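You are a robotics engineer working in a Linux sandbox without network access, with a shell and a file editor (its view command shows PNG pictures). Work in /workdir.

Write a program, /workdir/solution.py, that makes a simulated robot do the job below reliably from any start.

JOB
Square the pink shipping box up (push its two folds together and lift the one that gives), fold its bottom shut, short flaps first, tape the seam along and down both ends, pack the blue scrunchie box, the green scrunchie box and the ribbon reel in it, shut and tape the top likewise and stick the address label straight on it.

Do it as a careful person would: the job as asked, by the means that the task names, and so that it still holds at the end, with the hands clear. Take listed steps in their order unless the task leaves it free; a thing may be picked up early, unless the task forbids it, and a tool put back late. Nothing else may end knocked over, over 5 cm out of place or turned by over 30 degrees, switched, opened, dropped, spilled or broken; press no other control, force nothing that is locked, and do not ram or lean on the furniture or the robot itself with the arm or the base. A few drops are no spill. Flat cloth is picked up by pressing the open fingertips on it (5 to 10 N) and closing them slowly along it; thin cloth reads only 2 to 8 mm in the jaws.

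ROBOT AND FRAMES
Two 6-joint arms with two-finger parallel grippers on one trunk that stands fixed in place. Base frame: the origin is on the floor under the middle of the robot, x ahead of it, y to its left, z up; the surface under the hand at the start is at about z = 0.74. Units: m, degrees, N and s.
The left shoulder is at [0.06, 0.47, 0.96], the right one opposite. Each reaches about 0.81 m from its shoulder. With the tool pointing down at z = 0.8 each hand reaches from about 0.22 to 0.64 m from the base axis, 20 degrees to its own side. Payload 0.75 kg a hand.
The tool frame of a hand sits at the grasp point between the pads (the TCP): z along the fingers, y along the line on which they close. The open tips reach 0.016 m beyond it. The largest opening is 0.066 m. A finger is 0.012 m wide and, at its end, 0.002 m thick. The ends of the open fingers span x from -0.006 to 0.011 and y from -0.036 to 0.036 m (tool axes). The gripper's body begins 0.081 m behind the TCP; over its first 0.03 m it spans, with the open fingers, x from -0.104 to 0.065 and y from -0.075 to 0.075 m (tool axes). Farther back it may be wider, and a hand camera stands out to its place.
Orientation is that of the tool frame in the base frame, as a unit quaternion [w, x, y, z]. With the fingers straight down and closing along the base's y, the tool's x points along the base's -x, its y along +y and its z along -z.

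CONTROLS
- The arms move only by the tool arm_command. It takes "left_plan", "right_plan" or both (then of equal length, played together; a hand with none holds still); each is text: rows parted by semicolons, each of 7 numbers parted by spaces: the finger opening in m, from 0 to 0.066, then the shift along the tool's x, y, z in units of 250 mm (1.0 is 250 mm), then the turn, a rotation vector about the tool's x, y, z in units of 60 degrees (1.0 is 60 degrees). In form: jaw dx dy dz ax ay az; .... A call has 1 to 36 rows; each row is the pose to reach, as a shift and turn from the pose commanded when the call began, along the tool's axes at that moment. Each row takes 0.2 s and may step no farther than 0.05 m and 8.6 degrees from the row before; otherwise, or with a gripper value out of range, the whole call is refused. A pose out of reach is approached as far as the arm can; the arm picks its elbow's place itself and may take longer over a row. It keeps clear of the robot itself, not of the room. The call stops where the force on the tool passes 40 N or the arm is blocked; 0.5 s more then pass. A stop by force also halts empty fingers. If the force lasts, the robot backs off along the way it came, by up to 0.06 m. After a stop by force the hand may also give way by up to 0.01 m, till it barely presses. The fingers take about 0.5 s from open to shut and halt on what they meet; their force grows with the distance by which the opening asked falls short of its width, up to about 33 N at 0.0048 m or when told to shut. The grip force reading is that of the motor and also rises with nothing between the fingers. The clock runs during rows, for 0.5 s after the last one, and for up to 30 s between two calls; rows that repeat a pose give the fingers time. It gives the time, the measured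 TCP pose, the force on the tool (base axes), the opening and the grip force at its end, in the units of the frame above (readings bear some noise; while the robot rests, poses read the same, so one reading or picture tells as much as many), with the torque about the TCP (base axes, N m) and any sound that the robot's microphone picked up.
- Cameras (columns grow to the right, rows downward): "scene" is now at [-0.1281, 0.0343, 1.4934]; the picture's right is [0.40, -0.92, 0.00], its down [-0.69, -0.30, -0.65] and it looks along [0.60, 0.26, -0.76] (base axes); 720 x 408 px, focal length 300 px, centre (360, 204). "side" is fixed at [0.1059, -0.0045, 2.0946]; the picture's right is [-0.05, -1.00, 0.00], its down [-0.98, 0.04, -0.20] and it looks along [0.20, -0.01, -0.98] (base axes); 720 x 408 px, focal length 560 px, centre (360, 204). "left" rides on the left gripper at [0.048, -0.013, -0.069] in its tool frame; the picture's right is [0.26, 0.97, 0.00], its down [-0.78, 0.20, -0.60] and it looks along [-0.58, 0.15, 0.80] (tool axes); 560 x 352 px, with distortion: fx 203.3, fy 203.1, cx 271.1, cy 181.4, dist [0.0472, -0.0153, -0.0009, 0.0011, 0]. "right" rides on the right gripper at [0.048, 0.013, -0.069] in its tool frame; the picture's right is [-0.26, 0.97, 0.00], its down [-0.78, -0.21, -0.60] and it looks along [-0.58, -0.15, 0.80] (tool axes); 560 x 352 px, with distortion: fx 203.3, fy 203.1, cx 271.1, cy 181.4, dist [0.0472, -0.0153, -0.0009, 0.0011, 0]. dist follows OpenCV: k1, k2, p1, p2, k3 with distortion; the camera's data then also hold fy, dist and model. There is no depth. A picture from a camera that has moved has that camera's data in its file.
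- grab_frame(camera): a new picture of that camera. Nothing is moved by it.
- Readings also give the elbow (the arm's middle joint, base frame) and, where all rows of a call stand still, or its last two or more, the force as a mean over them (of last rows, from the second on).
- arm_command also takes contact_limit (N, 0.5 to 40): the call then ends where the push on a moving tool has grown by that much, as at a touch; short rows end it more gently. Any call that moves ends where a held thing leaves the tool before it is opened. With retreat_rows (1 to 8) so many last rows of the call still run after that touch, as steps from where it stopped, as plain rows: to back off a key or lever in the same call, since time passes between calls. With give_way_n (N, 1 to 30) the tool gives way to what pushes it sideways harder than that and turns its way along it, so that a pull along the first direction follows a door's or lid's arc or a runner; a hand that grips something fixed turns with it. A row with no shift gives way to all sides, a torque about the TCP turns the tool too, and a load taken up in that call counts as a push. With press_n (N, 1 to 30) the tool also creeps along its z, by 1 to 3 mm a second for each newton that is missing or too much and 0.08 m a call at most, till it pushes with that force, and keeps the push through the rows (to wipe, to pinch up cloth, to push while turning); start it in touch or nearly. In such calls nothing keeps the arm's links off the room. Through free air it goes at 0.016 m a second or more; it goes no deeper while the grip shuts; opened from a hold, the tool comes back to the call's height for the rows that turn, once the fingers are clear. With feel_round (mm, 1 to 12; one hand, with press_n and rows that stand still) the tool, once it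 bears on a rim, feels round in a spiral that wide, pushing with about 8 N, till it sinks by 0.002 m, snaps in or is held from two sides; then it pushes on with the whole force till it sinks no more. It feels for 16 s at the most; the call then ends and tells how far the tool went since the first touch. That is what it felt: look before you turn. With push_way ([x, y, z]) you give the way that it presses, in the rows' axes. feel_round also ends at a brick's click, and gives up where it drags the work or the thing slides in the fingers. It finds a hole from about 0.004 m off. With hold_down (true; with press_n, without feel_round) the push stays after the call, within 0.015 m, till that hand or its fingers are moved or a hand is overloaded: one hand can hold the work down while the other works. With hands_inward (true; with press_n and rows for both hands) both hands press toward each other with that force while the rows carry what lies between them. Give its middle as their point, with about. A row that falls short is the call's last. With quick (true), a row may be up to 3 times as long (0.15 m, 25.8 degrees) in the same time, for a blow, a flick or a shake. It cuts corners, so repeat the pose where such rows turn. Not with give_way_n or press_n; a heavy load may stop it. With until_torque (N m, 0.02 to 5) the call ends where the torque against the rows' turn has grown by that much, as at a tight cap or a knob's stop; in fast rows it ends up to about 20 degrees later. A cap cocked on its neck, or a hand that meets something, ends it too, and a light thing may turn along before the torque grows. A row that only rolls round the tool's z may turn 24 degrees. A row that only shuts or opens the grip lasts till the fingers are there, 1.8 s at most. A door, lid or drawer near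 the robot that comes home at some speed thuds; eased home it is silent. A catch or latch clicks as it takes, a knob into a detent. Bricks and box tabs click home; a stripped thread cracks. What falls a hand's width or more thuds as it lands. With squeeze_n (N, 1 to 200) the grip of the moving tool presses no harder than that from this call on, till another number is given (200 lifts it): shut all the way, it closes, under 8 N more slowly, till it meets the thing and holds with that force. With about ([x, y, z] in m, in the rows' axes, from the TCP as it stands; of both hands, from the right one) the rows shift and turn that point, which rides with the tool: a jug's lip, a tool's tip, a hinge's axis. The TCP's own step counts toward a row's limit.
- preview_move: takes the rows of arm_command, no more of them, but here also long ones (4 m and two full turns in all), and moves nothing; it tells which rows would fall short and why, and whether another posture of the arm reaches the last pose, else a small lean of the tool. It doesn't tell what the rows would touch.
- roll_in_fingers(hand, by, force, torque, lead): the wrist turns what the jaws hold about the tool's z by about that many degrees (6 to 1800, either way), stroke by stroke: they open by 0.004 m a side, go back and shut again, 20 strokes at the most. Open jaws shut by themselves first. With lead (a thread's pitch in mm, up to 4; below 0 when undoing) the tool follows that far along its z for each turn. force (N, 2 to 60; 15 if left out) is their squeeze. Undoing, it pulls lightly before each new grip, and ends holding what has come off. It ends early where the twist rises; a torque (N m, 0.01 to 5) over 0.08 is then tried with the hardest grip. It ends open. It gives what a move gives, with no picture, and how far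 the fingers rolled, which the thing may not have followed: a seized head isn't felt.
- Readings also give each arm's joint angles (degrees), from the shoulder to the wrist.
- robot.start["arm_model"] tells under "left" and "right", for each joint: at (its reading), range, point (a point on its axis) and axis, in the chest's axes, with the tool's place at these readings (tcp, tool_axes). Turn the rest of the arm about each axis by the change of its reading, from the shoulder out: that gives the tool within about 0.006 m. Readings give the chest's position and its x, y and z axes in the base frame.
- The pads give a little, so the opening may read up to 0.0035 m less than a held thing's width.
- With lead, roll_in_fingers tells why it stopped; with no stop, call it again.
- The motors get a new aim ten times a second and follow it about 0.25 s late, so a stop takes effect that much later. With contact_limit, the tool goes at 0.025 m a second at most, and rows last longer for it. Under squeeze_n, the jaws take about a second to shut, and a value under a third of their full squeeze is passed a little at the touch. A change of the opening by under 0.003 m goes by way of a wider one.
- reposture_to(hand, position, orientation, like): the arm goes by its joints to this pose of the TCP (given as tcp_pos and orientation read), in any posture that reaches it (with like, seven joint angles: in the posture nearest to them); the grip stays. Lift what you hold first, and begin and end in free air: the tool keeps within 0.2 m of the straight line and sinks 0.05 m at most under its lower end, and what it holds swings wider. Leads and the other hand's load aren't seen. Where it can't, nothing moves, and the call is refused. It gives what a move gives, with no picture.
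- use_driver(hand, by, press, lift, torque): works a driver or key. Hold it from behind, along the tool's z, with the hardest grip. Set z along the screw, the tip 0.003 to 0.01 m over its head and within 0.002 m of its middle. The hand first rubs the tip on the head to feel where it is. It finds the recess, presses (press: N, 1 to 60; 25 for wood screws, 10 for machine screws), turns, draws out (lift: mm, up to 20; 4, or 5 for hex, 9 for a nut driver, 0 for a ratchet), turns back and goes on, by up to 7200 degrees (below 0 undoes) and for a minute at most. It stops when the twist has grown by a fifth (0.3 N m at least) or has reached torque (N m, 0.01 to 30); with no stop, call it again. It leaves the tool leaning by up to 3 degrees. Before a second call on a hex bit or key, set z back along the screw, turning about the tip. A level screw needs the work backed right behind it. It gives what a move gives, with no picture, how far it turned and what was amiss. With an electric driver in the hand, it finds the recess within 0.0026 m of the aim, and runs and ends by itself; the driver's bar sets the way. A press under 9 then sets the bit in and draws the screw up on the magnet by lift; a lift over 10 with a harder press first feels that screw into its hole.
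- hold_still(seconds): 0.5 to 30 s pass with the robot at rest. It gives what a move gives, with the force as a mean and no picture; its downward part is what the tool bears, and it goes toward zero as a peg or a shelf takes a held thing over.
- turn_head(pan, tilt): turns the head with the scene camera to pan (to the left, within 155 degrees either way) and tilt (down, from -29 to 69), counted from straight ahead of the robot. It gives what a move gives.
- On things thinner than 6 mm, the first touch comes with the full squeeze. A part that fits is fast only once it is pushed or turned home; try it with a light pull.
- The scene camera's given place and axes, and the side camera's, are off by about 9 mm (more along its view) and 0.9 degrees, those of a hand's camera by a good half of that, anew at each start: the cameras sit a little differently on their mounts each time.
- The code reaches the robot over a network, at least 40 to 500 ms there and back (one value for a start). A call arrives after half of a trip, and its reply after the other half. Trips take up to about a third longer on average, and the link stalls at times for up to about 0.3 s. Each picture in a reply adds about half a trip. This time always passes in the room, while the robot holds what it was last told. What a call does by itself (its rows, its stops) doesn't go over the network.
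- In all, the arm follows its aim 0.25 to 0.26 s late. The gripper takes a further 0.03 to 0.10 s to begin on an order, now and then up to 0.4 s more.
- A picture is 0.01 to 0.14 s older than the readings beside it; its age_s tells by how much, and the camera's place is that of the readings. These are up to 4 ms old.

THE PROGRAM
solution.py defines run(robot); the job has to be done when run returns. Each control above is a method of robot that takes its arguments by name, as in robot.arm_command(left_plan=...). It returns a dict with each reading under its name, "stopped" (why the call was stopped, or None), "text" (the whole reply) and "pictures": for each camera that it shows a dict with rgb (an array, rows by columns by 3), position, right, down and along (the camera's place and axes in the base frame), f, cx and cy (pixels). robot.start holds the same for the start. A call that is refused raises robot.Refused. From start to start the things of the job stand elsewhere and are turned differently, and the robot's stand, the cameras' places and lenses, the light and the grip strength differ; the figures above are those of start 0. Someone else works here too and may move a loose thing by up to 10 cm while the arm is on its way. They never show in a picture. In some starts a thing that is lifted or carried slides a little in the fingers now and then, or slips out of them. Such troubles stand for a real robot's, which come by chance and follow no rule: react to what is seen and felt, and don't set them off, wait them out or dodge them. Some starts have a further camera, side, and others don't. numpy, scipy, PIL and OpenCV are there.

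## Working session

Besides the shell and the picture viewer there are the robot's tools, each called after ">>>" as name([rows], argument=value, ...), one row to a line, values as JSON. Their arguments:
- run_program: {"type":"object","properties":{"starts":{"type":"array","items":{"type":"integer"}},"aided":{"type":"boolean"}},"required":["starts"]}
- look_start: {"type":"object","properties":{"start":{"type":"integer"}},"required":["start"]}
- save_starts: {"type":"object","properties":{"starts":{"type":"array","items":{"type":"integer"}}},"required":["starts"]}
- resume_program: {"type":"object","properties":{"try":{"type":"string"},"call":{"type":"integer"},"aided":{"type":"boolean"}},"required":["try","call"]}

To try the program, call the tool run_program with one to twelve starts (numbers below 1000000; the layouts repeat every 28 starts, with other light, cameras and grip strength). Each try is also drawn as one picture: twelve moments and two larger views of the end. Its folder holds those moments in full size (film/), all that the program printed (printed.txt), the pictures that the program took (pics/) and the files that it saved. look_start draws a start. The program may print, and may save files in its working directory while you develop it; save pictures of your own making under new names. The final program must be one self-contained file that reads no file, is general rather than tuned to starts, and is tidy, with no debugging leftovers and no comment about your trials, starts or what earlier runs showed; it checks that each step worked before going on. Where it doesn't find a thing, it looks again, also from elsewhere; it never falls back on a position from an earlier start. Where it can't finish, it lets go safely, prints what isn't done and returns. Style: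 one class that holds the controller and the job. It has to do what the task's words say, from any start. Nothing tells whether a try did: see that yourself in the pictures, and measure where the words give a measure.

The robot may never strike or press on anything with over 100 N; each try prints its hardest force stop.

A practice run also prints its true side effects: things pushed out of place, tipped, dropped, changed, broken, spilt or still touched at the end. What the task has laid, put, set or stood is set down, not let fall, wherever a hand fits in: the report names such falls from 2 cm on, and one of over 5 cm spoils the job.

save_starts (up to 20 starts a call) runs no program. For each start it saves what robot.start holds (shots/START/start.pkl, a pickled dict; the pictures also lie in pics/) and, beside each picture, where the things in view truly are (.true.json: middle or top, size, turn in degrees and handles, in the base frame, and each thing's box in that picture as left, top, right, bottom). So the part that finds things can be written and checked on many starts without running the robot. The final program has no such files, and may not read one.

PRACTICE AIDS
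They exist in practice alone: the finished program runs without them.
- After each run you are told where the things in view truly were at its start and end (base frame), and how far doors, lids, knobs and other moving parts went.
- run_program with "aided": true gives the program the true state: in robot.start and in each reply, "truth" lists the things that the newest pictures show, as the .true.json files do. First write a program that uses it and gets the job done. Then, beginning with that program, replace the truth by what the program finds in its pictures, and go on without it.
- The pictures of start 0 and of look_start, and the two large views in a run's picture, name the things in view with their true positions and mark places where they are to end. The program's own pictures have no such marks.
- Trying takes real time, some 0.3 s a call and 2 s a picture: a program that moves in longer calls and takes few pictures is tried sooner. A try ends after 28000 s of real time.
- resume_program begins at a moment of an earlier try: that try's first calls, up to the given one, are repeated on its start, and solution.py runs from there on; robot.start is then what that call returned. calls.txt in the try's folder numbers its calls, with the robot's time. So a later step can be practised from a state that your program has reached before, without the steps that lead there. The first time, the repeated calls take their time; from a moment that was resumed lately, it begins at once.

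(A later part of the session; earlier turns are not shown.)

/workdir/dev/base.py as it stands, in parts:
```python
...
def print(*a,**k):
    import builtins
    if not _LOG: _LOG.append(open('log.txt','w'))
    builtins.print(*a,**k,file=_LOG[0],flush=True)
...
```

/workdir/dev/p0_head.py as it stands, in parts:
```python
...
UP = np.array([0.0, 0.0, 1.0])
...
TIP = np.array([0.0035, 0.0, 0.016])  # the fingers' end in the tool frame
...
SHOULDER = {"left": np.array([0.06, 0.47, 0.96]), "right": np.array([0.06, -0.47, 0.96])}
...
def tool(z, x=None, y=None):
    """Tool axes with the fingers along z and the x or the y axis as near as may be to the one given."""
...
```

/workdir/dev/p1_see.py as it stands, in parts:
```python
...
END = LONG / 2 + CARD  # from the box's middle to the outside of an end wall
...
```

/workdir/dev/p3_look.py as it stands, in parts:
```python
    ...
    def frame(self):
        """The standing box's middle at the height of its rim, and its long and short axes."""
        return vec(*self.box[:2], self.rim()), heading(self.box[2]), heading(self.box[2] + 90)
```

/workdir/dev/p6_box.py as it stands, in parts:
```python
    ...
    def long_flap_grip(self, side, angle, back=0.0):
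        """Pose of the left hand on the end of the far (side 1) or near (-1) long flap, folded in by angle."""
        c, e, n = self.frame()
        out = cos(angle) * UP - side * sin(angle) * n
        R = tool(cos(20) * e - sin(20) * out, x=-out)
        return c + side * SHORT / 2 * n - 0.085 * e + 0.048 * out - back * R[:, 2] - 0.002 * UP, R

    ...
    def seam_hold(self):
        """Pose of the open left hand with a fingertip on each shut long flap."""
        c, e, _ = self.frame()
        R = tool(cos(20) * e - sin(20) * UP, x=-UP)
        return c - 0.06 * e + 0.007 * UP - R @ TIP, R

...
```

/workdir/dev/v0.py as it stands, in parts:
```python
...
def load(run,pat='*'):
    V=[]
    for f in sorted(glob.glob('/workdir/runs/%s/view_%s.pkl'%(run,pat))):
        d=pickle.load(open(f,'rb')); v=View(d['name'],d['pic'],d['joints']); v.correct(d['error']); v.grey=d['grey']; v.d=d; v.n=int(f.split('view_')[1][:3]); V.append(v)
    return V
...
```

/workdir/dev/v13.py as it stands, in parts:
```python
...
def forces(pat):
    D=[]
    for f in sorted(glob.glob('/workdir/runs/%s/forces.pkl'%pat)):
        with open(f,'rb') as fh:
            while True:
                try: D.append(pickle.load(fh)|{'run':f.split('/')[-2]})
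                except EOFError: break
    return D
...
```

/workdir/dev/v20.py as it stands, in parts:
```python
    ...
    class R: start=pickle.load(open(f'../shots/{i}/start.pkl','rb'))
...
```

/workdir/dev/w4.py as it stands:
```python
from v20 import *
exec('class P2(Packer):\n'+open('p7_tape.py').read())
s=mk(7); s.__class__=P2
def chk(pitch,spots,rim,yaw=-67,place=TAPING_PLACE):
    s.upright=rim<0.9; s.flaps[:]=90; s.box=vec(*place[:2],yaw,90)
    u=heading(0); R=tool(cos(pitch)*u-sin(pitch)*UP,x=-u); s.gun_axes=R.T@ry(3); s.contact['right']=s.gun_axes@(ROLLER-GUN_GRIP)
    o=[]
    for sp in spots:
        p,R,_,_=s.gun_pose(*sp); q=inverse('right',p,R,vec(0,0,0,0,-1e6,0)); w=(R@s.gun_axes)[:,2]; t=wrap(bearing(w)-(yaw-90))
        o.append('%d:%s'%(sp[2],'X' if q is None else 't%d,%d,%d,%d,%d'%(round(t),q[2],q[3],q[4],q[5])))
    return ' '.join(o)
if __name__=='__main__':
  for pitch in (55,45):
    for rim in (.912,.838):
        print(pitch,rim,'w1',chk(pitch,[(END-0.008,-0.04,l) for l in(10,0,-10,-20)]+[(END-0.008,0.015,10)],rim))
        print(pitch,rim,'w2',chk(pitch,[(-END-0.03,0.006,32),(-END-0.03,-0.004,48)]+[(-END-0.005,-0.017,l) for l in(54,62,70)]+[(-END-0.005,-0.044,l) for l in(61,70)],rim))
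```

```bash
cd /workdir/dev; cat p6_box.py p8_pack.py; cat w12.py
```

```text
    # ------------------------------------------------------------------ squaring, folding and turning the box

    def short_flap_grips(self, place, over=0.0):
        """Poses of both hands on the upright short flaps of the box as it stands upside down."""
        c, e, t = vec(*place[:2], 0.962 + over), heading(place[2]), heading(place[2] + place[3])
        lean = np.interp(place[3], (27, 100), (20, 0))
        return (c - LONG / 2 * e, tool(sin(lean) * t - cos(lean) * UP, x=-t)), (c + LONG / 2 * e, tool(-UP, x=-t))

    def square(self, attempt):
        """Takes the box by its short flaps and bends its walls so far past square that they spring back to it."""
        if attempt:
            self.see_standing(doubt=2)
        self.jaw.update(left=0.03, right=0.03)
        self.bring(*self.short_flap_grips(self.box, 0.065))
        self.see_standing("scene", *HANDS)
        was = self.box
        self.both([self.short_flap_grips(was, over) for over in (0.05, 0)], speed=0.08)
        self.both([[(None, None, 0.0)] * 2] * 3)
        self.note("gripped %.1f %.1f" % (1e3 * self.width("left"), 1e3 * self.width("right")))
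        if not all(0.001 < self.width(hand) < 0.008 for hand in HANDS):
            raise Failed("the fingers missed the short flaps")
        places = [vec(*(was[:3] + min(1, 1.5 * part) * (SQUARE_PLACE - was[:3])), was[3] + part * (148 - was[3])) for part in np.linspace(0, 1, 7)]
        bent = self.both([self.short_flap_grips(place) for place in places[1:]], turn=30)
        if bent:
            self.wait(2.5 + 8 * attempt)
            self.note("bent")
            self.set_box((*SQUARE_PLACE, 90))
            self.both([self.short_flap_grips((*SQUARE_PLACE, angle)) for angle in (120, 93)], turn=30)
        self.both([[(None, None, 0.03)] * 2] * 3 + [[(self.aim(hand)[0] + 0.06 * UP,) for hand in HANDS]])
        self.see_standing("scene", *HANDS, doubt=2)
        if abs(self.box[3] - 90) > 5:
            raise Failed("the box is not square")

    def fold_short_flaps(self, seconds):
        """Bends both short flaps far into the box and holds them there, so that they stay down."""
        def poses(angle, radius, gap=0.0, push=0.0):
            c, e, n = self.frame()
            pair = []
            for inward in (e, -e):
                lean = np.interp(angle, (90, 150), (25, 8))
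                R = tool(sin(lean) * inward - cos(lean) * UP, x=-n)
                along, out = cos(angle) * UP + sin(angle) * inward, sin(angle) * UP - cos(angle) * inward
                tip = c - CARD * UP - 0.104 * inward + radius * along + (0.005 + gap) * out
                pair.append((tip - R @ TIP, R, 0.0, -push * out))
            return pair

        self.jaw.update(left=0.0, right=0.0)
        self.bring(*poses(0, 0.115, 0.02))
        self.both([poses(0, 0.095, 0.018), poses(0, 0.045, 0.014), poses(0, 0.045)])
        angles = np.linspace(18, 134 if self.upright else 143, 8)
        folded = self.both([poses(angle, np.interp(angle, (90, 143), (0.045, 0.04)), 0, 4) for angle in angles], speed=0.1)
        self.note("bent")
        if folded:
            self.wait(seconds)
            self.both([poses(110, 0.045), poses(85, 0.045), poses(70, 0.045, 0.02)], speed=0.1)
        self.flaps[1::2] = 80
        e = self.frame()[1]
        self.go(**{hand: (self.aim(hand)[0] + 0.06 * UP + 0.05 * MIRROR[hand] * e, None, None, FREE) for hand in HANDS})
        self.note("short flaps")
        if not folded:
            raise Failed("the short flaps do not fold")

    def long_flap_grip(self, side, angle, back=0.0):
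        """Pose of the left hand on the end of the far (side 1) or near (-1) long flap, folded in by angle."""
        c, e, n = self.frame()
        out = cos(angle) * UP - side * sin(angle) * n
        R = tool(cos(20) * e - sin(20) * out, x=-out)
        return c + side * SHORT / 2 * n - 0.085 * e + 0.048 * out - back * R[:, 2] - 0.002 * UP, R

    def take_long_flap(self, side):
        angle = self.flaps[1 + side]
        self.go(left=[(*self.long_flap_grip(side, angle, 0.05), 0.046 if angle else 0.03), self.long_flap_grip(side, angle)], speed=0.08)
        if not self.clasp("left", 0.001, 0.008):
            raise Failed("the fingers missed a long flap")

    def turn_long_flap(self, side):
        """Folds the held flap most of the way; if it jams, takes it back."""
        for angles in (np.maximum((15, 30), self.flaps[1 + side]), (45, 60, 73)):
            if not self.go(left=[self.long_flap_grip(side, angle) for angle in angles], turn=25) or np.linalg.norm(self.short("left")) > 0.02:
                self.note("jam")
                self.go(left=[self.long_flap_grip(side, self.flaps[1 + side])], turn=25)
                raise Failed("a long flap jams")
            self.note("long %d w%.1f" % (angles[-1], 1e3 * self.width("left")))
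        self.flaps[1 + side] = 38

    def shut(self, attempt):
        """Folds the short flaps, then the long ones, and leaves the left hand holding them down."""
        if attempt:
            self.see_standing(doubt=2)
        self.fold_short_flaps(24 if self.upright or attempt else 16)
        self.save("g%d" % self.upright)
        p, R = self.long_flap_grip(1, self.flaps[2], 0.07)
        self.park("right")
        self.jaw.update(left=0.03, right=OPEN)
        self.bring(left=(p + 0.03 * UP, R), raised=True)
        self.see_standing()
        self.take_long_flap(1)
        self.set_box((*TAPING_PLACE, self.box[3]))
        self.carry("left", "box", 0.001, [self.long_flap_grip(1, self.flaps[2])], speed=0.06, turn=15)
        c, e, n = self.frame()
        level = tool(-UP, x=n)
        self.bring(right=(c + 0.05 * n + 0.14 * UP, level))
        self.see_standing("scene", "right")
        c, e, n = self.frame()
        spot = c - 0.035 * n - level @ TIP
        self.go(right=[(spot + 0.11 * UP,), (spot + 0.04 * UP,)], speed=0.1)
        self.learn("right")
        self.go(right=[(spot - self.short("right") * (1, 1, 0) - 0.009 * UP,)], speed=0.05)
        self.note("pressed")
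        self.turn_long_flap(1)
        beyond = spot + 0.04 * e + 0.065 * n
        self.go(right=[(spot + 0.045 * UP,), (beyond + 0.045 * UP,), (beyond + 0.02 * UP,)], speed=0.1)
        clear = self.aim("left")[0] - 0.047 * e
        self.go(left=[(None, None, 0.012)] * 2 + [(clear,)], speed=0.1)
        self.go(left=[(clear - 0.008 * e + 0.04 * UP,), (*self.long_flap_grip(-1, self.flaps[0], 0.07), 0.03)], right=[(beyond - 0.001 * UP,)])
        self.take_long_flap(-1)
        self.turn_long_flap(-1)
        self.wait(4)
        self.go(left=[self.long_flap_grip(-1, 57), self.long_flap_grip(-1, 40), (None, None, 0.016), (None, None, 0.016),
                      self.long_flap_grip(-1, 40, 0.06)], turn=30)
        hold, slant = self.seam_hold()
        self.go(left=[(hold - 0.07 * e - 0.025 * n + 0.075 * UP, slant, OPEN), (hold - 0.025 * n + 0.07 * UP,)])
        self.go(left=[(hold - 0.014 * n + 0.04 * UP,), (hold + 0.012 * UP,), (hold,), (hold, None, None, -10 * UP)], speed=0.06)
        self.go(right=[(beyond + 0.04 * UP,), (beyond + 0.08 * UP + 0.05 * e - 0.03 * n, tool(-UP, x=n + 0.6 * e))])
        self.note("held")
        if abs(self.short("left")[2]) > 0.012:
            raise Failed("the long flaps do not lie shut")
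        self.flaps[:] = 90
        self.set_box(self.box)

    def seam_hold(self):
        """Pose of the open left hand with a fingertip on each shut long flap."""
        c, e, _ = self.frame()
        R = tool(cos(20) * e - sin(20) * UP, x=-UP)
        return c - 0.06 * e + 0.007 * UP - R @ TIP, R

    def turn_over(self, attempt):
        """Takes the box between both hands by its ends and stands it on its taped bottom."""
        def poses(middle, yaw, roll, gap=-0.002, push=11):
            e, down = heading(yaw), sin(roll) * heading(yaw + 90) - cos(roll) * UP
            pitch = (28 if roll < 90 else 40) * cos(roll)
            axes = [tool(cos(pitch) * inward + sin(pitch) * down, x=down) for inward in (e, -e)]
            return [(middle - (END + 0.0055 * abs(sin(pitch)) + gap) * inward - R @ TIP, R, OPEN, push * inward) for inward, R in zip((e, -e), axes)]

        def carry(way, **options):
            if not self.both(way, **options) or self.span() < LONG - 0.006:
                raise Failed("the box did not stay between the hands")
            self.note("carried %.0f" % (1e3 * self.span()))

        self.see_standing()
        self.jaw.update(dict.fromkeys(HANDS, OPEN))
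        self.bring(*poses(self.frame()[0] - 0.02 * UP, self.box[2], 0, 0.05, 0), raised=True)
        self.see_standing()
        start, yaw = self.frame()[0] - 0.062 * UP, self.box[2]
        self.both([poses(start, yaw, 0, gap, 0) for gap in (0.03, 0.012)], speed=0.08)
        self.learn(*HANDS)
        carry([poses(start, yaw, 0, 0, 0), poses(start, yaw, 0), poses(start + 0.02 * UP, yaw, 0)], speed=0.04)
        high, end = vec(0.36, -0.12, 0.92), vec(*PACKING_PLACE[:2], TABLE + 0.065)
        carry([poses(high, -80, roll) for roll in range(0, 181, 10)] + [poses(end + 0.025 * UP, PACKING_PLACE[2], 180)], speed=0.08, turn=30)
        carry([poses(end - 0.003 * UP, PACKING_PLACE[2], 180)], speed=0.03)
        self.both([poses(end + over * UP, PACKING_PLACE[2], 180, gap, 0) for over, gap in ((0, 0.003), (0, 0.02), (0.08, 0.06))], speed=0.06)
        self.upright, self.flaps[:] = True, 0
        self.set_box((*PACKING_PLACE, self.box[3]))
        self.park(*HANDS)
        self.see_standing(doubt=1.5)

    # ------------------------------------------------------------------ packing and labelling

    def in_box(self, name):
        """Looks into the box; true if the item is there."""
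        c, e, n = self.frame()
        self.bring(left=(c - 0.02 * e - 0.02 * n + 0.13 * UP, tool(0.3 * e - UP, x=-n)))
        spots = [c + along * e + across * n - 0.05 * UP for along, across in product(np.arange(-0.1, 0.1, 0.004), np.arange(-0.07, 0.07, 0.004))]
        area = self.look("left").share(THINGS[name][4][0][0], np.array(spots)).sum() * 0.004**2
        self.note("area %.1f" % (1e4 * area))
        return area > 0.0005

    def lower_into_box(self, name):
        """Sets the held item in its place: the scrunchie boxes side by side, the reel on them between the short flaps."""
        along, across, floor, tilt = {"blue box": (0.04, 0.011, 0.748, 15), "green box": (-0.028, 0.011, 0.748, -7), "reel": (0, 0.025, 0.782, 4)}[name]

        def poses():
            c, e, n = self.frame()
            (p, R), (_, steep) = (self.item_grip(name, c + along * e + across * n, self.box[2] - 90, PACKING, angle) for angle in (tilt, tilt + 15))
            p = p + (floor - TABLE + 0.0007 * abs(tilt)) * UP
            return (vec(*p[:2], 0.97), steep), (vec(*p[:2], 0.9), R), (p + 0.02 * UP, R), (p, R)

        self.bring(left=poses()[0])
        self.see_standing()
        high, inside, low, down = poses()
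        self.carry("left", name, 0.02, [high, inside], speed=0.06)
        self.learn("left")
        self.carry("left", name, 0.02, [low, down], speed=0.04)
        self.note("down")
        self.grip("left", 0.061)
        self.carried["left"] = None
        self.go(left=[inside, high], speed=0.08)

    def pack(self, name, attempt):
        if attempt:
            self.see_standing()
            if self.in_box(name):
                return
        self.park("left")
        self.survey(name)
        if not self.packing_grips(name, self.things[name], 0.0):
            plan = self.plan_removal(name, 0)
            if plan:
                self.remove(name, *plan)
        was = self.things[name]
        grips = self.packing_grips(name, was, -0.005)
        if not grips:
            raise Failed(f"the {name} lies where it cannot be taken for packing")
        self.take_item("left", name, grips[0][1])
        try:
            self.lower_into_box(name)
        finally:
            if self.carried["left"] and self.width("left") > 0.02:
                self.set_down("left", name, was, grips[0][1])
        if not self.in_box(name):
            raise Failed(f"the {name} is not in the box")
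        self.items_note()

    def label_grip(self, middle, yaw, hold, back=0.0, roll=0.0):
        """Pose of the left hand on the near edge of a label that lies there. hold gives the side on which
        it is pinched, how steeply the fingers point down, and how far they are swung round."""
        side, pitch, swing = hold
        ahead, aside = heading(yaw), side * heading(yaw + 90)
        R = tool(cos(pitch) * ahead - sin(pitch) * UP, x=aside) @ rz(roll) @ ry(swing)
        return middle - (PINCH[0] + back) * ahead + PINCH[1] * aside - R @ TIP, R

    def take_label(self, attempt):
        """Pinches the label's free edge and rocks it loose from its feeder; gives the hold (see label_grip)."""
        self.survey("label")
        seen = self.things["label"]
        self.jaw["left"] = 0.02
        self.bring(left=(vec(*seen[:2], 0.9) - 0.085 * heading(seen[2]), tool(0.2 * heading(seen[2]) - UP, x=-heading(seen[2]))))
        if not self.confirm("label", self.look("left")):
            raise Failed("the label is no longer where it was")
        self.err("label")
        middle, yaw = vec(*self.things["label"][:2], 0.8155), self.things["label"][2]

        def room(hold):
            way = [self.label_grip(middle, yaw, hold, back, roll) for back, roll in ((0.035, 0), (0, 0), (0, 20), (0, -20))]
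            return min(self.fits("left", way, ignore=["label"], stretch=0.59), 0.01)

        hold = max(((side, pitch, swing) for swing in (0, 15, -15, 30, -30) for pitch in (15, 25) for side in (1, -1)), key=room)
        log('hold',hold,room(hold))
        self.bring(left=self.label_grip(middle + 0.03 * UP, yaw, hold, 0.05))
        self.go(left=[self.label_grip(middle, yaw, hold, 0.035)], speed=0.08)
        self.learn("left")
        self.go(left=[self.label_grip(middle, yaw, hold)], speed=0.05)
        self.grip("left", 0)
        self.label_note("shut")
        for roll in (12, -12, 20, -20, 30, -30):
            self.go(left=[self.label_grip(middle, yaw, hold, roll=roll)], speed=0.04, turn=15)
            self.label_note("rolled %d" % roll)
            self.go(left=[self.label_grip(middle, yaw, hold)], speed=0.04, turn=15)
            self.label_note("back")
            level = self.tip("left")[2]
            self.go(left=[self.label_grip(middle + 0.007 * UP, yaw, hold)], speed=0.04)
            self.label_note("lifted %.1f" % (1e3 * (self.tip("left")[2] - level)))
            if self.tip("left")[2] > level + 0.003:
                p, R = self.aim("left")
                self.carried["left"] = 0.0, TIP, (brick(*middle[:2], yaw, 0.06, 0.076, 0, middle[2]) - p) @ R
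                self.go(left=[self.label_grip(middle + 0.03 * UP, yaw, hold), self.label_grip(middle + 0.07 * UP, yaw, hold, 0.05)], speed=0.06)
                return hold
            self.go(left=[self.label_grip(middle, yaw, hold)], speed=0.04)
        self.go(left=[(None, None, 0.02)] * 3 + [self.label_grip(middle, yaw, hold, 0.04)], speed=0.05)
        raise Failed("the label does not come off its feeder")

    def see_label(self, middle, near, far):
        """Measures with the right hand's camera a label that is about here and along the box (see bent_label).
        Gives its middle, its yaw and the rise of its far part, or None."""
        view = self.look("right")
        fits = [fit([(view, white, lambda x: bent_label(x[:3], x[3], near, x[4]))], (*middle, self.box[2] + turn, rise),
                    (0.006, 0.006, 0.002, 8, 1 + np.ptp(far) / 3), (20, 12, 6, 3, 2)) for turn, rise in product((0, -15, 15), far)]
        x, _, agree = max(fits, key=lambda result: result[2][0])
        self.label_note("seen %s %s %.2f" % (f3(x[:3]), f1(x[3:]), agree[0]))
        return (x[:3], *x[3:]) if agree[0] > 0.3 else None

    def stick_label(self, attempt):
        """Lays the label square on the near flap and presses it down."""
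        side, _, swing = self.take_label(attempt)
        hold = side, 45, swing
        self.save("l")
        self.see_standing()
        c, e, n = self.frame()
        middle, yaw = c - 0.033 * n + CARD * UP, self.box[2]
        lookout = middle + 0.085 * e + 0.1 * UP, tool(-0.15 * e - UP, x=e), OPEN
        self.jaw["right"] = OPEN
        self.bring(left=self.label_grip(middle + 0.07 * UP, yaw, hold))
        self.go(left=[self.label_grip(middle + 0.03 * UP, yaw, hold)], speed=0.08)
        self.learn("left")
        self.bring(right=lookout)
        held = middle + 0.027 * UP + self.short("left")
        seen = self.see_label(held, 45, (-25, 0, 25))
        if not seen and self.width("left") < 0.00015:
            raise Failed("the label is not in the fingers")
        seen = seen or (held, yaw, 0)
        turn = yaw - seen[1]
        aim = middle - rz(turn) @ (seen[0] - held) * (1, 1, 0)
        drawn = 0.04 * (1 - cos(min(seen[2], 0))) * e
        self.go(left=[self.label_grip(aim + over * UP + part * drawn, yaw + turn, hold) for over, part in ((0.022, 1), (0.012, 0.4), (0.003, 0))], speed=0.03)
        self.label_note("laid")
        slant = tool(-0.7 * e - UP, x=e)

        def tip(along, over, jaw=None, push=0):
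            return middle + along * e + (0.002 + over) * UP - slant @ TIP, slant, jaw, -push * UP

        def press(along, jaw):
            return [tip(along, 0.008, jaw), tip(along, 0), tip(along, 0, push=10), tip(along, 0, push=10), tip(along, 0), tip(along, 0.008)]

        self.go(right=[tip(0.035, 0.04, 0.048), *press(0.02, 0.048), *press(0.004, 0.048)[:4]], speed=0.06)
        self.label_note("pressed")
        self.grip("left", 0.008)
        p, R = self.aim("left")
        back = self.label_grip(aim, yaw + turn, (side, 45, 0))[1][:, 2]
        self.go(left=[(p + 0.002 * UP - 0.03 * back,), (p + 0.02 * UP - 0.1 * back,)], speed=0.03)
        self.carried["left"] = None
        self.label_note("let go")
        self.park("left")
        self.go(right=[tip(0.004, 0), tip(0.004, 0.005), tip(-0.02, 0.005), *press(-0.02, 0.048)[1:]], speed=0.06)
        self.label_note("smoothed")
        self.go(right=[tip(-0.02, 0.012, 0.0)] + [(None,)] * 3 + [row for along in (-0.02, 0, 0.02) for row in press(along, 0.0)], speed=0.06)
        self.go(right=[lookout])
        seen = self.see_label(middle, 0, (0,))
        self.park("right")
        if not seen or abs(seen[1] - self.box[2]) > 8:
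            raise Spoilt("the label is not seen to sit straight on the box")
from w4 import *
for rim in (.912,.838):
  for yaw in (-62,-72):
    print(rim,yaw,chk(55,[(END+0.037,0.055,10),(END+.034,-.047,10),(END-0.012,-0.047,10),(END-.005,.006,13),(0.028,.006,15),(-.06,.006,18),(-END-.04,.006,20),(-END-.042,.006,30),(-END-.034,-.004,50),(-END-.024,-.014,62),(-END-.023,-.041,66),(-END,-.041,68),(-END-.032,.04,20)],rim,yaw))
```

```bash
cd /workdir/dev; cat w4.py; cat v20.py; cat all.sh; cat dry.py | head -60
```

```text
from v20 import *
exec('class P2(Packer):\n'+open('p7_tape.py').read())
s=mk(7); s.__class__=P2
def chk(pitch,spots,rim,yaw=-67,place=TAPING_PLACE):
    s.upright=rim<0.9; s.flaps[:]=90; s.box=vec(*place[:2],yaw,90)
    u=heading(0); R=tool(cos(pitch)*u-sin(pitch)*UP,x=-u); s.gun_axes=R.T@ry(3); s.contact['right']=s.gun_axes@(ROLLER-GUN_GRIP)
    o=[]
    for sp in spots:
        p,R,_,_=s.gun_pose(*sp); q=inverse('right',p,R,vec(0,0,0,0,-1e6,0)); w=(R@s.gun_axes)[:,2]; t=wrap(bearing(w)-(yaw-90))
        o.append('%d:%s'%(sp[2],'X' if q is None else 't%d,%d,%d,%d,%d'%(round(t),q[2],q[3],q[4],q[5])))
    return ' '.join(o)
if __name__=='__main__':
  for pitch in (55,45):
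    for rim in (.912,.838):
        print(pitch,rim,'w1',chk(pitch,[(END-0.008,-0.04,l) for l in(10,0,-10,-20)]+[(END-0.008,0.015,10)],rim))
        print(pitch,rim,'w2',chk(pitch,[(-END-0.03,0.006,32),(-END-0.03,-0.004,48)]+[(-END-0.005,-0.017,l) for l in(54,62,70)]+[(-END-0.005,-0.044,l) for l in(61,70)],rim))
from v0 import *
from layouts import things
exec(open('p2_ctl.py').read()+open('p3_look.py').read()+open('p4_items.py').read()+open('p5_open.py').read())
exec(open('v11.py').read().split('\n',3)[3].split("if __name__")[0])
def lg(place,ahead=-0.014,aside=0.0127,over=0,roll=0,swing=0,pitch=15,sx=1):
    f,s=heading(place[2]),heading(place[2]+90)
    R=tool(cos(pitch)*f-sin(pitch)*UP,x=sx*s)@rz(roll)@ry(swing)
    return vec(*place[:2],0.8155+over)+ahead*f+aside*s-R@TIP,R
import os
if not os.path.exists('../tmp/setups.pkl'):
    D={}
    for i in range(28):
        s=setup(i); D[i]=(s.things,s.walls,s.edges,s.leaflet)
    pickle.dump(D,open('../tmp/setups.pkl','wb'))
D=pickle.load(open('../tmp/setups.pkl','rb'))
def mk(i):
    class R: start=pickle.load(open(f'../shots/{i}/start.pkl','rb'))
    s=Packer(R); s.things,s.walls,s.edges,s.leaflet=[x.copy() if hasattr(x,'copy') else x for x in D[i]]; return s
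if __name__=='__main__':
  for i in range(28):
    s=mk(i); L=s.things['label']
    def F(sw,**k): return 1e3*max(-.099,s.fits('left',[lg(L,a,roll=r,swing=sw,**k) for a,r in((-.05,0),(-.014,0),(-.014,20),(-.014,-20))],False,0.02,['label'],0.59))
    fresh=F(0)
    for n in (*ITEMS,'flat box'): del s.walls[n]
    s.upright=True; s.flaps=(90,)*4; s.set_box((*TAPING_PLACE,90))
    q=inverse('left',*lg(L))
    print(i,'%.2f %.2f %3.0f'%tuple(L),'fresh %.0f'%fresh,[int(F(sw)) for sw in(-30,-15,0,15,30)],q is not None and q.round())
#!/bin/bash
# all.sh N...: dry runs
for i in "$@"; do echo "-- $i: $(W=0.002 python3 dry.py $i 2>&1 | grep -a 'Unreach\|Error\|Failed\|dry ok\|CANNOT' | grep -av raise | cut -c1-110| tr '\n' '|')"; grep -a "TIGHT\|FAILED" ../tmp/dry/log.txt | grep -av "grip'\|_gun\|label" | awk '$4<-4 || $1=="FAILED"' | cut -c1-150 ; done
"""dry.py START [RUN CK]: runs ../solution.py on an ideal robot (frozen pictures and truth), to catch errors"""
import sys,pickle,runpy,os,numpy as np,json,glob
from scipy.spatial.transform import Rotation
os.environ['DRY']='1'; os.makedirs('/workdir/tmp/dry',exist_ok=True); os.chdir('/workdir/tmp/dry'); G=runpy.run_path('/workdir/solution.py')
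S=pickle.load(open('/workdir/shots/%d/start.pkl'%(int(sys.argv[1])%28),'rb')); H=G['HANDS']
sys.path.insert(0,'/workdir/dev'); from layouts import things
class M:
    class Refused(Exception): pass
    def __init__(s):
        s.off={h:np.zeros(6) for h in H}; s.t=0; s.truth=things(int(sys.argv[1])%28); s.pics=S['pictures']
        s.q={h:np.delete(S[h+'_joint angles'],2) for h in H}; s.pose={h:G['forward'](h,s.q[h]) for h in H}; s.jaw={h:0.066 for h in H}
        if len(sys.argv)>2:
            n,d=pickle.load(open('/workdir/runs/%s/ck_%s.pkl'%tuple(sys.argv[2:4]),'rb'))
            s.pose=dict(d['sent']); s.q={h:d['joints'][h].copy() for h in H}; s.jaw=dict(d['jaw']); s.truth=d['_truth']
            f=[x for x in sorted(glob.glob('/workdir/runs/%s/view_*_scene.pkl'%sys.argv[2])) if int(x[-13:-10])<=n+3]
            if f: s.pics=dict(s.pics,scene=pickle.load(open(f[-1],'rb'))['pic'])
        s.start=s.rep()
    def rep(s):
        r={'t':s.t,'stopped':None,'text':'','truth':s.truth}
        for h in H:
            p,R=s.pose[h]; q=G['inverse'](h,p,R,s.q[h])
            if q is None: print('ROBOT CANNOT REACH',h,p); q=s.q[h]
            s.q[h]=q; q=q+G['SAG']*G['joint_loads'](h,q); p,R=G['forward'](h,q); x,y,z,w=Rotation.from_matrix(R).as_quat()
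            r.update({h+'_tcp_pos':list(p),h+'_orientation':[w,x,y,z],h+'_joint angles':list(np.insert(q,2,0)),h+'_gripper_width':max(s.jaw[h],float(os.environ.get('W',0))),h+'_wrist_force':[0,0,0],h+'_grip_force':0,h+'_torque':[0,0,0]})
        return r
    def grab_frame(s,camera): return {'pictures':{camera:s.pics.get(camera,s.pics['scene'])},'text':'','stopped':None,'truth':s.truth}
    def arm_command(s,left_plan=None,right_plan=None,**k):
        for h,pl in(('left',left_plan),('right',right_plan)):
            if not pl: continue
            p,R=s.pose[h]; rows=np.array([[float(x) for x in r.split()] for r in pl.split(';')])
            for r in rows:
                s.pose[h]=(p+R@r[1:4]*0.25,R@G['turned'](r[4:]*60)); s.jaw[h]=r[0]; q=s.q[h]; s.rep()
                if np.abs(s.q[h]-q).max()>25: print('JOINT JUMP',h,q.round(),s.q[h].round())
        s.t+=0.2*len(rows)+0.5; return s.rep()
    def reposture_to(s,hand,position,orientation,like):
        w,x,y,z=orientation; s.pose[hand]=(np.array(position),Rotation.from_quat([x,y,z,w]).as_matrix()); s.q[hand]=np.delete(like,2); s.t+=2; return s.rep()
    def __getattr__(s,k): return lambda **kw:s.rep()
m=M(); G['run'](m); print('dry ok, t %.0f'%m.t)
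```

```bash
cd /workdir/dev; cat > w13.py <<'E'
import pickle,glob,numpy as np
for d in sorted(glob.glob('../runs/085_start*')):
    L=[]
    with open(d+'/forces.pkl','rb') as f:
        while 1:
            try: L.append(pickle.load(f))
            except EOFError: break
    o=[]
    for x in L:
        if x['h']=='right' and x['carried'] and x['carried'][0]==0.3 and x['q'][0]>75:
            o.append('%d:%d/%d%s'%(x['n'],x['q'][2],np.linalg.norm(x['F']),'' if x['ok'] else '!'))
    print(d[-8:],' '.join(o))
E
python3 w13.py
cat > w14.py <<'E'
from w4 import *
exec('class P3(P2):\n'+open('p6_box.py').read())
s.__class__=P3
for place in ((.355,-.168),(.355,-.183),(.355,-.198),(.34,-.183),(.34,-.198),(.37,-.183),(.37,-.198)):
 for yaw in (-62,-66):
  for rim in (.912,.838):
    o=chk(55,[(END+.034,-.047,10),(END-0.012,-0.047,10),(-END-.034,-.004,50),(-END-.02,-.014,62),(-END-.02,-.041,66)],rim,yaw,place)
    s.flaps[:]=0
    L=[s.long_flap_grip(sd,a) for sd in(1,-1) for a in (0,40,73)]+[s.seam_hold()]
    c,e,n=s.frame(); slant = tool(0.65 * e - 0.55 * n - 0.52 * UP, x=-UP); L.append((c - 0.05 * e + 0.056 * n + 0.003 * UP - slant @ TIP,slant))
    print(place,yaw,rim,o,'|',' '.join('%d'%(1e3*np.linalg.norm(p-0.2*R[:,2]-SHOULDER['left'])) for p,R in L))
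E
python3 w14.py
```

```text
5_start1 160:70/17 161:28/23 162:32/10 163:32/8 164:65/17 299:82/15 300:29/23 301:40/19 302:37/8 303:80/14
start198 177:76/15 178:34/22 179:47/13 180:42/8 181:72/17 309:87/12 310:42/12 311:51/19 312:44/13 313:43/18! 315:35/4!
start205 145:67/16 146:29/19 147:33/11 148:31/10 149:61/12 273:84/13 274:33/16 275:44/11 276:35/16 277:82/14
start208 154:75/16 155:30/23 156:44/12 157:40/16 158:71/15
start211 
start212 184:71/17 185:29/12 186:32/8 187:31/10 188:66/15 312:85/14 313:35/23 314:46/20 315:37/16 316:82/14
start214 162:74/17 163:28/26 164:42/23 165:38/19 166:70/17 290:86/15 291:39/25 292:50/29 293:41/8 294:84/17
start215 164:72/16 165:29/9 166:33/30 167:32/4 168:67/15 292:87/13 293:40/21 294:50/17 295:42/14 296:84/14
start216 166:72/16 167:27/22 168:36/12 169:30/9 170:67/16 294:83/13 295:28/23 296:35/19! 377:101/9 382:39/22 408:41/22 434:43/22 462:102/10 467:43/22 494:41/2 521:43/22
start221 
start223 143:73/15 144:27/9 145:39/17 146:34/5 147:30/9 148:47/25 149:43/17 150:35/26 151:51/9 152:47/15 153:41/24 154:68/16 278:87/13 279:42/22 280:51/18 281:45/13 282:42/21 283:57/23 284:50/15 285:84/14 321:85/13 322:37/22 323:48/14 324:40/17 325:38/8 326:53/8 327:46/16 328:45/24 329:58/20 330:52/14 331:50/23 332:61/20 333:83/15 369:85/14 370:36/23 371:47/10 372:38/18 373:35/22 374:53/9 375:45/16 376:42/24 377:57/13 378:51/14 379:49/13 380:61/19 381:82/14
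5_start7 166:71/16 167:27/9 168:32/29 169:31/12 170:66/16 295:83/15 296:30/22 297:43/28 298:37/15 299:81/15
(0.355, -0.168) -62 0.912 10:t0,125,160,-22,10 10:t0,124,144,-26,32 50:t0,49,113,-93,36 62:t0,43,107,-97,29 66:t0,41,105,-97,30 | 435 432 435 448 432 429 443 534
(0.355, -0.168) -62 0.838 10:t0,134,125,-8,47 10:t0,133,111,-16,66 50:t0,58,113,-88,47 62:t0,49,108,-93,39 66:t0,44,106,-95,38 | 430 432 444 443 432 438 443 529
(0.355, -0.168) -66 0.912 10:t0,126,149,-25,25 10:t0,124,137,-31,42 50:t0,35,112,-97,31 62:t1,29,106,-100,23 66:t2,30,105,-99,24 | 443 431 430 439 431 432 442 549
(0.355, -0.168) -66 0.838 10:t0,136,114,-13,61 10:t0,134,109,-21,72 50:t0,48,113,-92,43 62:t0,35,108,-97,33 66:t2,34,106,-97,33 | 438 431 439 434 431 441 442 545
(0.355, -0.183) -62 0.912 10:t0,126,167,-21,3 10:t0,125,147,-25,27 50:t0,56,113,-91,39 62:t0,52,108,-95,33 66:t0,50,106,-96,34 | 448 446 450 463 446 442 457 545
(0.355, -0.183) -62 0.838 10:t0,136,136,-6,34 10:t0,135,113,-14,63 50:t0,65,113,-87,50 62:t0,57,108,-92,43 66:t0,53,107,-94,42 | 443 445 458 458 445 451 457 541
(0.355, -0.183) -66 0.912 10:t0,127,154,-24,18 10:t0,126,139,-29,38 50:t0,46,113,-95,35 62:t0,39,107,-99,28 66:t0,36,105,-100,28 | 455 445 445 454 445 445 456 560
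(0.355, -0.183) -66 0.838 10:t0,137,118,-11,55 10:t0,136,110,-19,70 50:t0,56,114,-90,47 62:t0,46,108,-96,38 66:t0,40,107,-97,36 | 450 444 453 449 444 454 456 556
(0.355, -0.198) -62 0.912 10:t-1,127,170,-21,-1 10:t0,127,152,-24,21 50:t0,63,113,-90,41 62:t0,59,108,-94,37 66:t0,58,106,-95,38 | 460 460 464 477 460 455 470 556
(0.355, -0.198) -62 0.838 10:t0,137,156,-5,12 10:t0,137,116,-12,58 50:t0,71,113,-85,52 62:t0,64,108,-91,46 66:t0,60,107,-92,46 | 455 459 472 473 459 464 471 552
(0.355, -0.198) -66 0.912 10:t0,128,160,-23,10 10:t0,127,143,-28,33 50:t0,54,113,-94,39 62:t0,49,108,-98,33 66:t0,47,106,-98,33 | 467 458 459 468 458 458 469 571
(0.355, -0.198) -66 0.838 10:t0,138,125,-9,46 10:t0,137,111,-17,67 50:t0,63,114,-89,49 62:t0,54,109,-94,42 66:t0,49,107,-96,41 | 463 458 467 463 458 467 469 567
(0.34, -0.183) -62 0.912 10:t0,128,164,-22,6 10:t0,127,145,-27,30 50:t0,56,113,-93,39 62:t0,52,108,-97,34 66:t0,50,106,-98,34 | 440 440 445 460 440 435 451 535
(0.34, -0.183) -62 0.838 10:t0,138,130,-8,41 10:t0,137,112,-16,65 50:t0,65,113,-88,50 62:t0,57,109,-94,43 66:t0,52,107,-95,42 | 435 440 454 455 440 444 451 531
(0.34, -0.183) -66 0.912 10:t0,129,152,-25,21 10:t0,128,138,-31,41 50:t0,46,113,-96,36 62:t0,39,107,-101,28 66:t0,36,106,-101,28 | 447 439 440 450 439 438 450 550
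(0.34, -0.183) -66 0.838 10:t0,139,117,-12,58 10:t0,138,110,-21,72 50:t0,56,114,-91,47 62:t0,46,109,-97,39 66:t0,39,107,-99,37 | 442 438 449 445 438 447 450 546
(0.34, -0.198) -62 0.912 10:t0,129,171,-22,-1 10:t0,129,149,-26,24 50:t0,63,113,-92,42 62:t0,59,108,-96,37 66:t0,58,107,-97,38 | 453 454 460 474 454 449 465 547
(0.34, -0.198) -62 0.838 10:t0,139,147,-6,22 10:t0,139,115,-14,61 50:t0,71,113,-87,53 62:t0,64,109,-93,47 66:t0,60,108,-94,46 | 448 454 468 470 454 458 465 542
(0.34, -0.198) -66 0.912 10:t0,130,158,-24,14 10:t0,129,141,-29,36 50:t0,54,113,-95,39 62:t0,49,108,-99,33 66:t0,47,107,-100,33 | 459 453 454 465 453 451 464 562
(0.34, -0.198) -66 0.838 10:t0,141,123,-10,49 10:t0,139,111,-19,69 50:t0,63,114,-90,50 62:t0,54,109,-96,43 66:t0,49,108,-97,42 | 455 452 463 460 452 460 464 557
(0.37, -0.183) -62 0.912 10:t0,124,170,-21,0 10:t0,123,150,-24,23 50:t0,56,113,-90,38 62:t0,52,107,-94,33 66:t0,51,106,-95,34 | 455 452 454 466 452 449 462 555
(0.37, -0.183) -62 0.838 10:t0,133,143,-5,26 10:t0,133,115,-13,60 50:t0,65,113,-85,49 62:t0,57,108,-91,43 66:t0,53,106,-92,42 | 451 451 463 461 451 458 463 551
(0.37, -0.183) -66 0.912 10:t0,125,157,-23,15 10:t0,124,141,-28,35 50:t0,45,113,-94,35 62:t0,39,107,-98,28 66:t0,36,105,-98,27 | 463 451 450 458 451 453 462 571
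(0.37, -0.183) -66 0.838 10:t0,135,120,-10,52 10:t0,133,111,-18,68 50:t0,55,113,-89,46 62:t0,46,108,-94,38 66:t0,40,106,-96,36 | 459 451 458 453 451 461 462 566
(0.37, -0.198) -62 0.912 10:t-2,125,169,-21,0 10:t0,125,155,-23,17 50:t0,63,113,-89,41 62:t0,59,108,-93,36 66:t0,58,106,-94,37 | 468 465 468 481 465 462 476 566
(0.37, -0.198) -62 0.838 10:t0,134,167,-4,0 10:t0,134,119,-10,55 50:t0,71,112,-84,51 62:t0,64,108,-90,46 66:t0,60,106,-91,46 | 463 465 477 476 465 471 476 562
(0.37, -0.198) -66 0.912 10:t0,126,163,-22,7 10:t0,125,145,-26,30 50:t0,54,113,-92,38 62:t0,49,107,-96,32 66:t0,47,106,-97,32 | 476 465 464 472 465 466 476 581
(0.37, -0.198) -66 0.838 10:t0,136,129,-7,42 10:t0,135,112,-15,65 50:t0,62,113,-87,49 62:t0,54,108,-93,42 66:t0,49,107,-94,41 | 471 464 472 467 464 474 476 577
```

```bash
cd /workdir/runs; grep -a -A75 "== t1 call" 085_start223/log.txt | cut -c1-150 | grep -av "box \[" | head -64
```

```text
== t1 call 269 
   #270 L[5 -0 -1] at [137 -51] true [130 0 -45] lean 7/9 tilt 90 box -3 w21.8 
   #271 L[5 -1 -1] at [108 -21] true [119 -0 -16] lean 14/9 tilt 91 box -3 w23.3  r r
   #272 L[5 -1 -1] at [103 -2] true [116 2 2] lean 13/9 tilt 92 box -3 w23.3 
   #273 L[5 -1 -1] at [31 8] true [29 -0 10] lean 16/15 tilt 90 box -3 w22.1  r r r
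   #278 L[4 1 2] at [-151 -0] true [-152 -7 1] lean 19/20 tilt 89 box -7 w21.8  r r r r
   #279 L[4 1 2] at [-132 -16] true [-136 -8 -21] lean 59/61 tilt 91 box -7 w21.8 
   #280 L[4 1 2] at [-106 -17] true [-122 -2 -35] lean 54/60 tilt 92 box -7 w23.2 
   #281 L[4 1 2] at [-105 -41] true [-122 -7 -64] lean 58/67 tilt 93 box -7 w23.5 
   #282 L[4 1 2] at [-128 -18] true [-147 -7 -39] lean 53/61 tilt 92 box -7 w23.5 
   #283 L[5 1 2] at [-95 -20] true [-121 -6 -46] lean 49/61 tilt 92 box -7 w24.6 
   #284 >> heard: snap, rip
   #284 L[5 0 2] at [-95 -44] true [-123 -9 -76] lean 54/67 tilt 94 box -7 w25.0  snap, r
   #285 >> heard: snap
   #285 L[5 0 2] at [-140 38] true [-171 -4 36] lean 9/20 tilt 90 box -7 w24.2  snap
   #286 L[5 0 2] at [101 57] true [75 2 60] lean 1/10 tilt 90 box -7 w23.6 
   tape seam 1111111111111111111 left end 00000 right end 11111
FAILED #297 t755 no tape is seen on the left end tape:1686
   ERR gun [-4 -2] 0.6
   gun slip [0.9 0.6][-1 -1 0 -0 0] ag [95 38] gf21
== t1x call 312 
   #313 L[0 -3 -1] at [142 -50] true [135 -4 -45] lean 8/10 tilt 89 box -4 w21.8 
   #314 L[0 -3 -1] at [109 -19] true [121 0 -15] lean 14/10 tilt 91 box -4 w22.9  r r
   #315 L[0 -3 -1] at [102 1] true [115 1 4] lean 13/8 tilt 91 box -4 w23.0 
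   #316 L[0 -3 -1] at [34 8] true [31 0 10] lean 16/16 tilt 89 box -4 w22.0  r r r
   #321 L[0 0 2] at [-150 -0] true [-154 -4 1] lean 18/19 tilt 89 box -6 w21.8  r r r r
   #322 L[0 0 2] at [-131 -16] true [-136 -6 -20] lean 59/61 tilt 91 box -6 w21.8 
   #323 L[0 0 2] at [-105 -13] true [-122 -0 -30] lean 54/61 tilt 92 box -6 w23.2 
   #324 L[0 -0 2] at [-105 -43] true [-123 -4 -66] lean 58/67 tilt 92 box -6 w23.4 
   #325 L[1 0 2] at [-125 -15] true [-145 -4 -35] lean 53/61 tilt 92 box -6 w23.4 
   #326 L[1 0 2] at [-93 -14] true [-122 -4 -41] lean 49/61 tilt 92 box -6 w24.6 
   #327 L[1 0 2] at [-94 -43] true [-123 -7 -74] lean 54/66 tilt 93 box -6 w24.8 
   #328 L[1 -0 2] at [-115 -14] true [-146 -7 -44] lean 49/61 tilt 92 box -6 w24.8 
   #329 >> heard: snap
   #329 L[1 -0 2] at [-86 -14] true [-122 -6 -46] lean 46/61 tilt 92 box -6 w25.4  snap
   #330 L[1 -0 2] at [-85 -43] true [-124 -9 -83] lean 50/66 tilt 93 box -6 w26.2 
   #331 L[1 -0 2] at [-104 -13] true [-144 -9 -49] lean 45/62 tilt 91 box -6 w26.2 
   #333 L[1 -0 2] at [-138 40] true [-168 -0 36] lean 10/20 tilt 90 box -6 w23.9 
   #334 L[1 -0 2] at [104 60] true [81 -0 61] lean 2/10 tilt 90 box -6 w23.3 
   tape seam 1111111111111111111 left end 00000 right end 11111
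FAILED #345 t871 no tape is seen on the left end tape:1686
   ERR gun [-4 -2] 0.4
   gun slip [0.7 0.7][1 0 0 -0 -0] ag [94 40] gf21
== t1xx call 360 
   #361 L[-1 -3 -1] at [140 -48] true [132 0 -44] lean 8/9 tilt 89 box -3 w21.8 
   #362 L[-1 -3 -1] at [108 -19] true [120 2 -16] lean 14/9 tilt 90 box -3 w23.0  r r
   #363 L[-1 -3 -1] at [101 2] true [112 3 4] lean 12/8 tilt 91 box -3 w23.2 
   #364 L[-1 -3 -2] at [30 9] true [27 2 11] lean 15/15 tilt 90 box -3 w22.0  r r r
   #369 L[2 1 2] at [-153 -2] true [-159 -5 -2] lean 17/19 tilt 88 box -6 w21.8  r r r r
   #370 L[2 1 2] at [-133 -16] true [-136 -6 -21] lean 59/60 tilt 90 box -6 w21.8 
   #371 L[2 1 2] at [-107 -17] true [-120 -3 -34] lean 55/61 tilt 91 box -6 w23.2 
   #372 L[2 1 2] at [-107 -43] true [-122 -4 -64] lean 59/67 tilt 92 box -6 w23.2 
   #373 L[2 1 2] at [-132 -14] true [-149 -5 -32] lean 53/61 tilt 91 box -6 w23.2 
   #374 L[2 1 2] at [-97 -18] true [-123 -7 -45] lean 50/61 tilt 91 box -6 w24.2 
   #375 L[2 2 2] at [-96 -43] true [-122 -6 -74] lean 54/66 tilt 93 box -6 w24.5 
   #376 L[2 2 2] at [-121 -20] true [-148 -11 -48] lean 50/61 tilt 91 box -6 w24.6 
   #377 L[2 2 2] at [-89 -19] true [-121 -9 -49] lean 47/61 tilt 91 box -6 w25.1 
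   #378 L[2 2 2] at [-86 -44] true [-122 -9 -83] lean 50/66 tilt 92 box -6 w25.8 
   #379 L[2 2 2] at [-109 -19] true [-148 -13 -55] lean 45/61 tilt 90 box -6 w25.9 
   #380 >> heard: snap
   #381 L[2 2 2] at [-144 37] true [-173 -4 32] lean 10/20 tilt 89 box -6 w23.9 
   #382 L[2 2 2] at [98 58] true [73 -1 59] lean 1/10 tilt 89 box -6 w23.6 
   tape seam 1111111111111111111 left end 00000 right end 11111
FAILED #393 t986 no tape is seen on the left end tape:1686
```

```bash
cd /workdir/dev; ls ../runs/085_start223/view_2[89]* ../runs/085_start223/view_3[49]*; cat > w15.py <<'E'
import pickle,cv2,numpy as np,glob
ims=[]
for f in sorted(glob.glob('../runs/085_start223/view_*_left.pkl')):
    n=int(f.split('_')[-2])
    if n in range(287,297) or n in range(335,345) or n in range(383,393) or n in range(155,170):
        ims.append(cv2.resize(pickle.load(open(f,'rb'))['pic']['rgb'][20:260,120:440],None,fx=2,fy=2,interpolation=cv2.INTER_CUBIC)); print(f)
while len(ims)<4: ims.append(ims[0]*0)
cv2.imwrite('../tmp/a.png',np.vstack([np.hstack(ims[:2]),np.hstack(ims[2:4])])[...,::-1])
E
python3 w15.py; grep -a -A22 "== t0 call" ../runs/085_start223/log.txt | cut -c1-150 | grep -av "box \["
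```

```text
../runs/085_start223/view_293_left.pkl
../runs/085_start223/view_294_right.pkl
../runs/085_start223/view_296_scene.pkl
../runs/085_start223/view_297_scene.pkl
../runs/085_start223/view_341_left.pkl
../runs/085_start223/view_342_right.pkl
../runs/085_start223/view_344_scene.pkl
../runs/085_start223/view_345_scene.pkl
../runs/085_start223/view_348_scene.pkl
../runs/085_start223/view_390_right.pkl
../runs/085_start223/view_392_scene.pkl
../runs/085_start223/view_393_scene.pkl
../runs/085_start223/view_162_left.pkl
../runs/085_start223/view_293_left.pkl
../runs/085_start223/view_341_left.pkl
../runs/085_start223/view_389_left.pkl
== t0 call 134 
   #135 L[1 1 -1] at [138 -51] true [131 -1 -45] lean 8/9 tilt 89 box -3 w21.8 
   #136 L[1 1 -1] at [109 -20] true [120 2 -15] lean 14/10 tilt 91 box -3 w23.2  r r
   #137 L[1 1 -1] at [102 -0] true [113 1 4] lean 13/8 tilt 92 box -3 w23.2 
   #138 L[2 2 -1] at [32 7] true [29 0 10] lean 16/16 tilt 90 box -3 w22.0  r r r
   #143 L[3 -1 2] at [-152 -3] true [-157 -6 -1] lean 19/20 tilt 89 box -4 w21.8  r r r r
   #144 L[3 -1 2] at [-133 -19] true [-140 -8 -23] lean 60/61 tilt 90 box -4 w21.8 
   #145 L[3 -1 2] at [-108 -14] true [-123 -0 -27] lean 55/61 tilt 92 box -4 w22.6 
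   #146 L[3 -1 2] at [-108 -44] true [-122 -4 -59] lean 61/67 tilt 91 box -4 w22.7 
   #147 L[3 -1 2] at [-128 -14] true [-145 -5 -29] lean 55/61 tilt 92 box -4 w22.8 
   #148 L[3 -1 2] at [-96 -16] true [-121 -1 -39] lean 51/61 tilt 92 box -4 w24.1  r
   #149 L[3 -1 2] at [-96 -46] true [-125 -5 -77] lean 54/66 tilt 93 box -4 w24.5 
   #150 L[3 -1 2] at [-118 -14] true [-146 -7 -40] lean 50/61 tilt 92 box -4 w24.5 
   #151 L[3 -1 2] at [-88 -15] true [-124 -4 -46] lean 47/61 tilt 93 box -4 w25.4 
   #152 L[3 -1 2] at [-88 -48] true [-124 -8 -85] lean 51/66 tilt 94 box -4 w25.7 
   #153 L[3 -1 2] at [-108 -14] true [-148 -6 -47] lean 46/61 tilt 93 box -4 w25.8 
   #154 >> heard: snap
   #154 L[3 -1 2] at [-140 41] true [-174 -2 39] lean 9/20 tilt 91 box -4 w24.1  snap
   #155 L[3 -1 2] at [103 59] true [75 2 62] lean 2/10 tilt 90 box -4 w23.4 
   tape seam 1111111111111111111 left end 11111 right end 11111
== s6 call 166 taping its bottom t408
```

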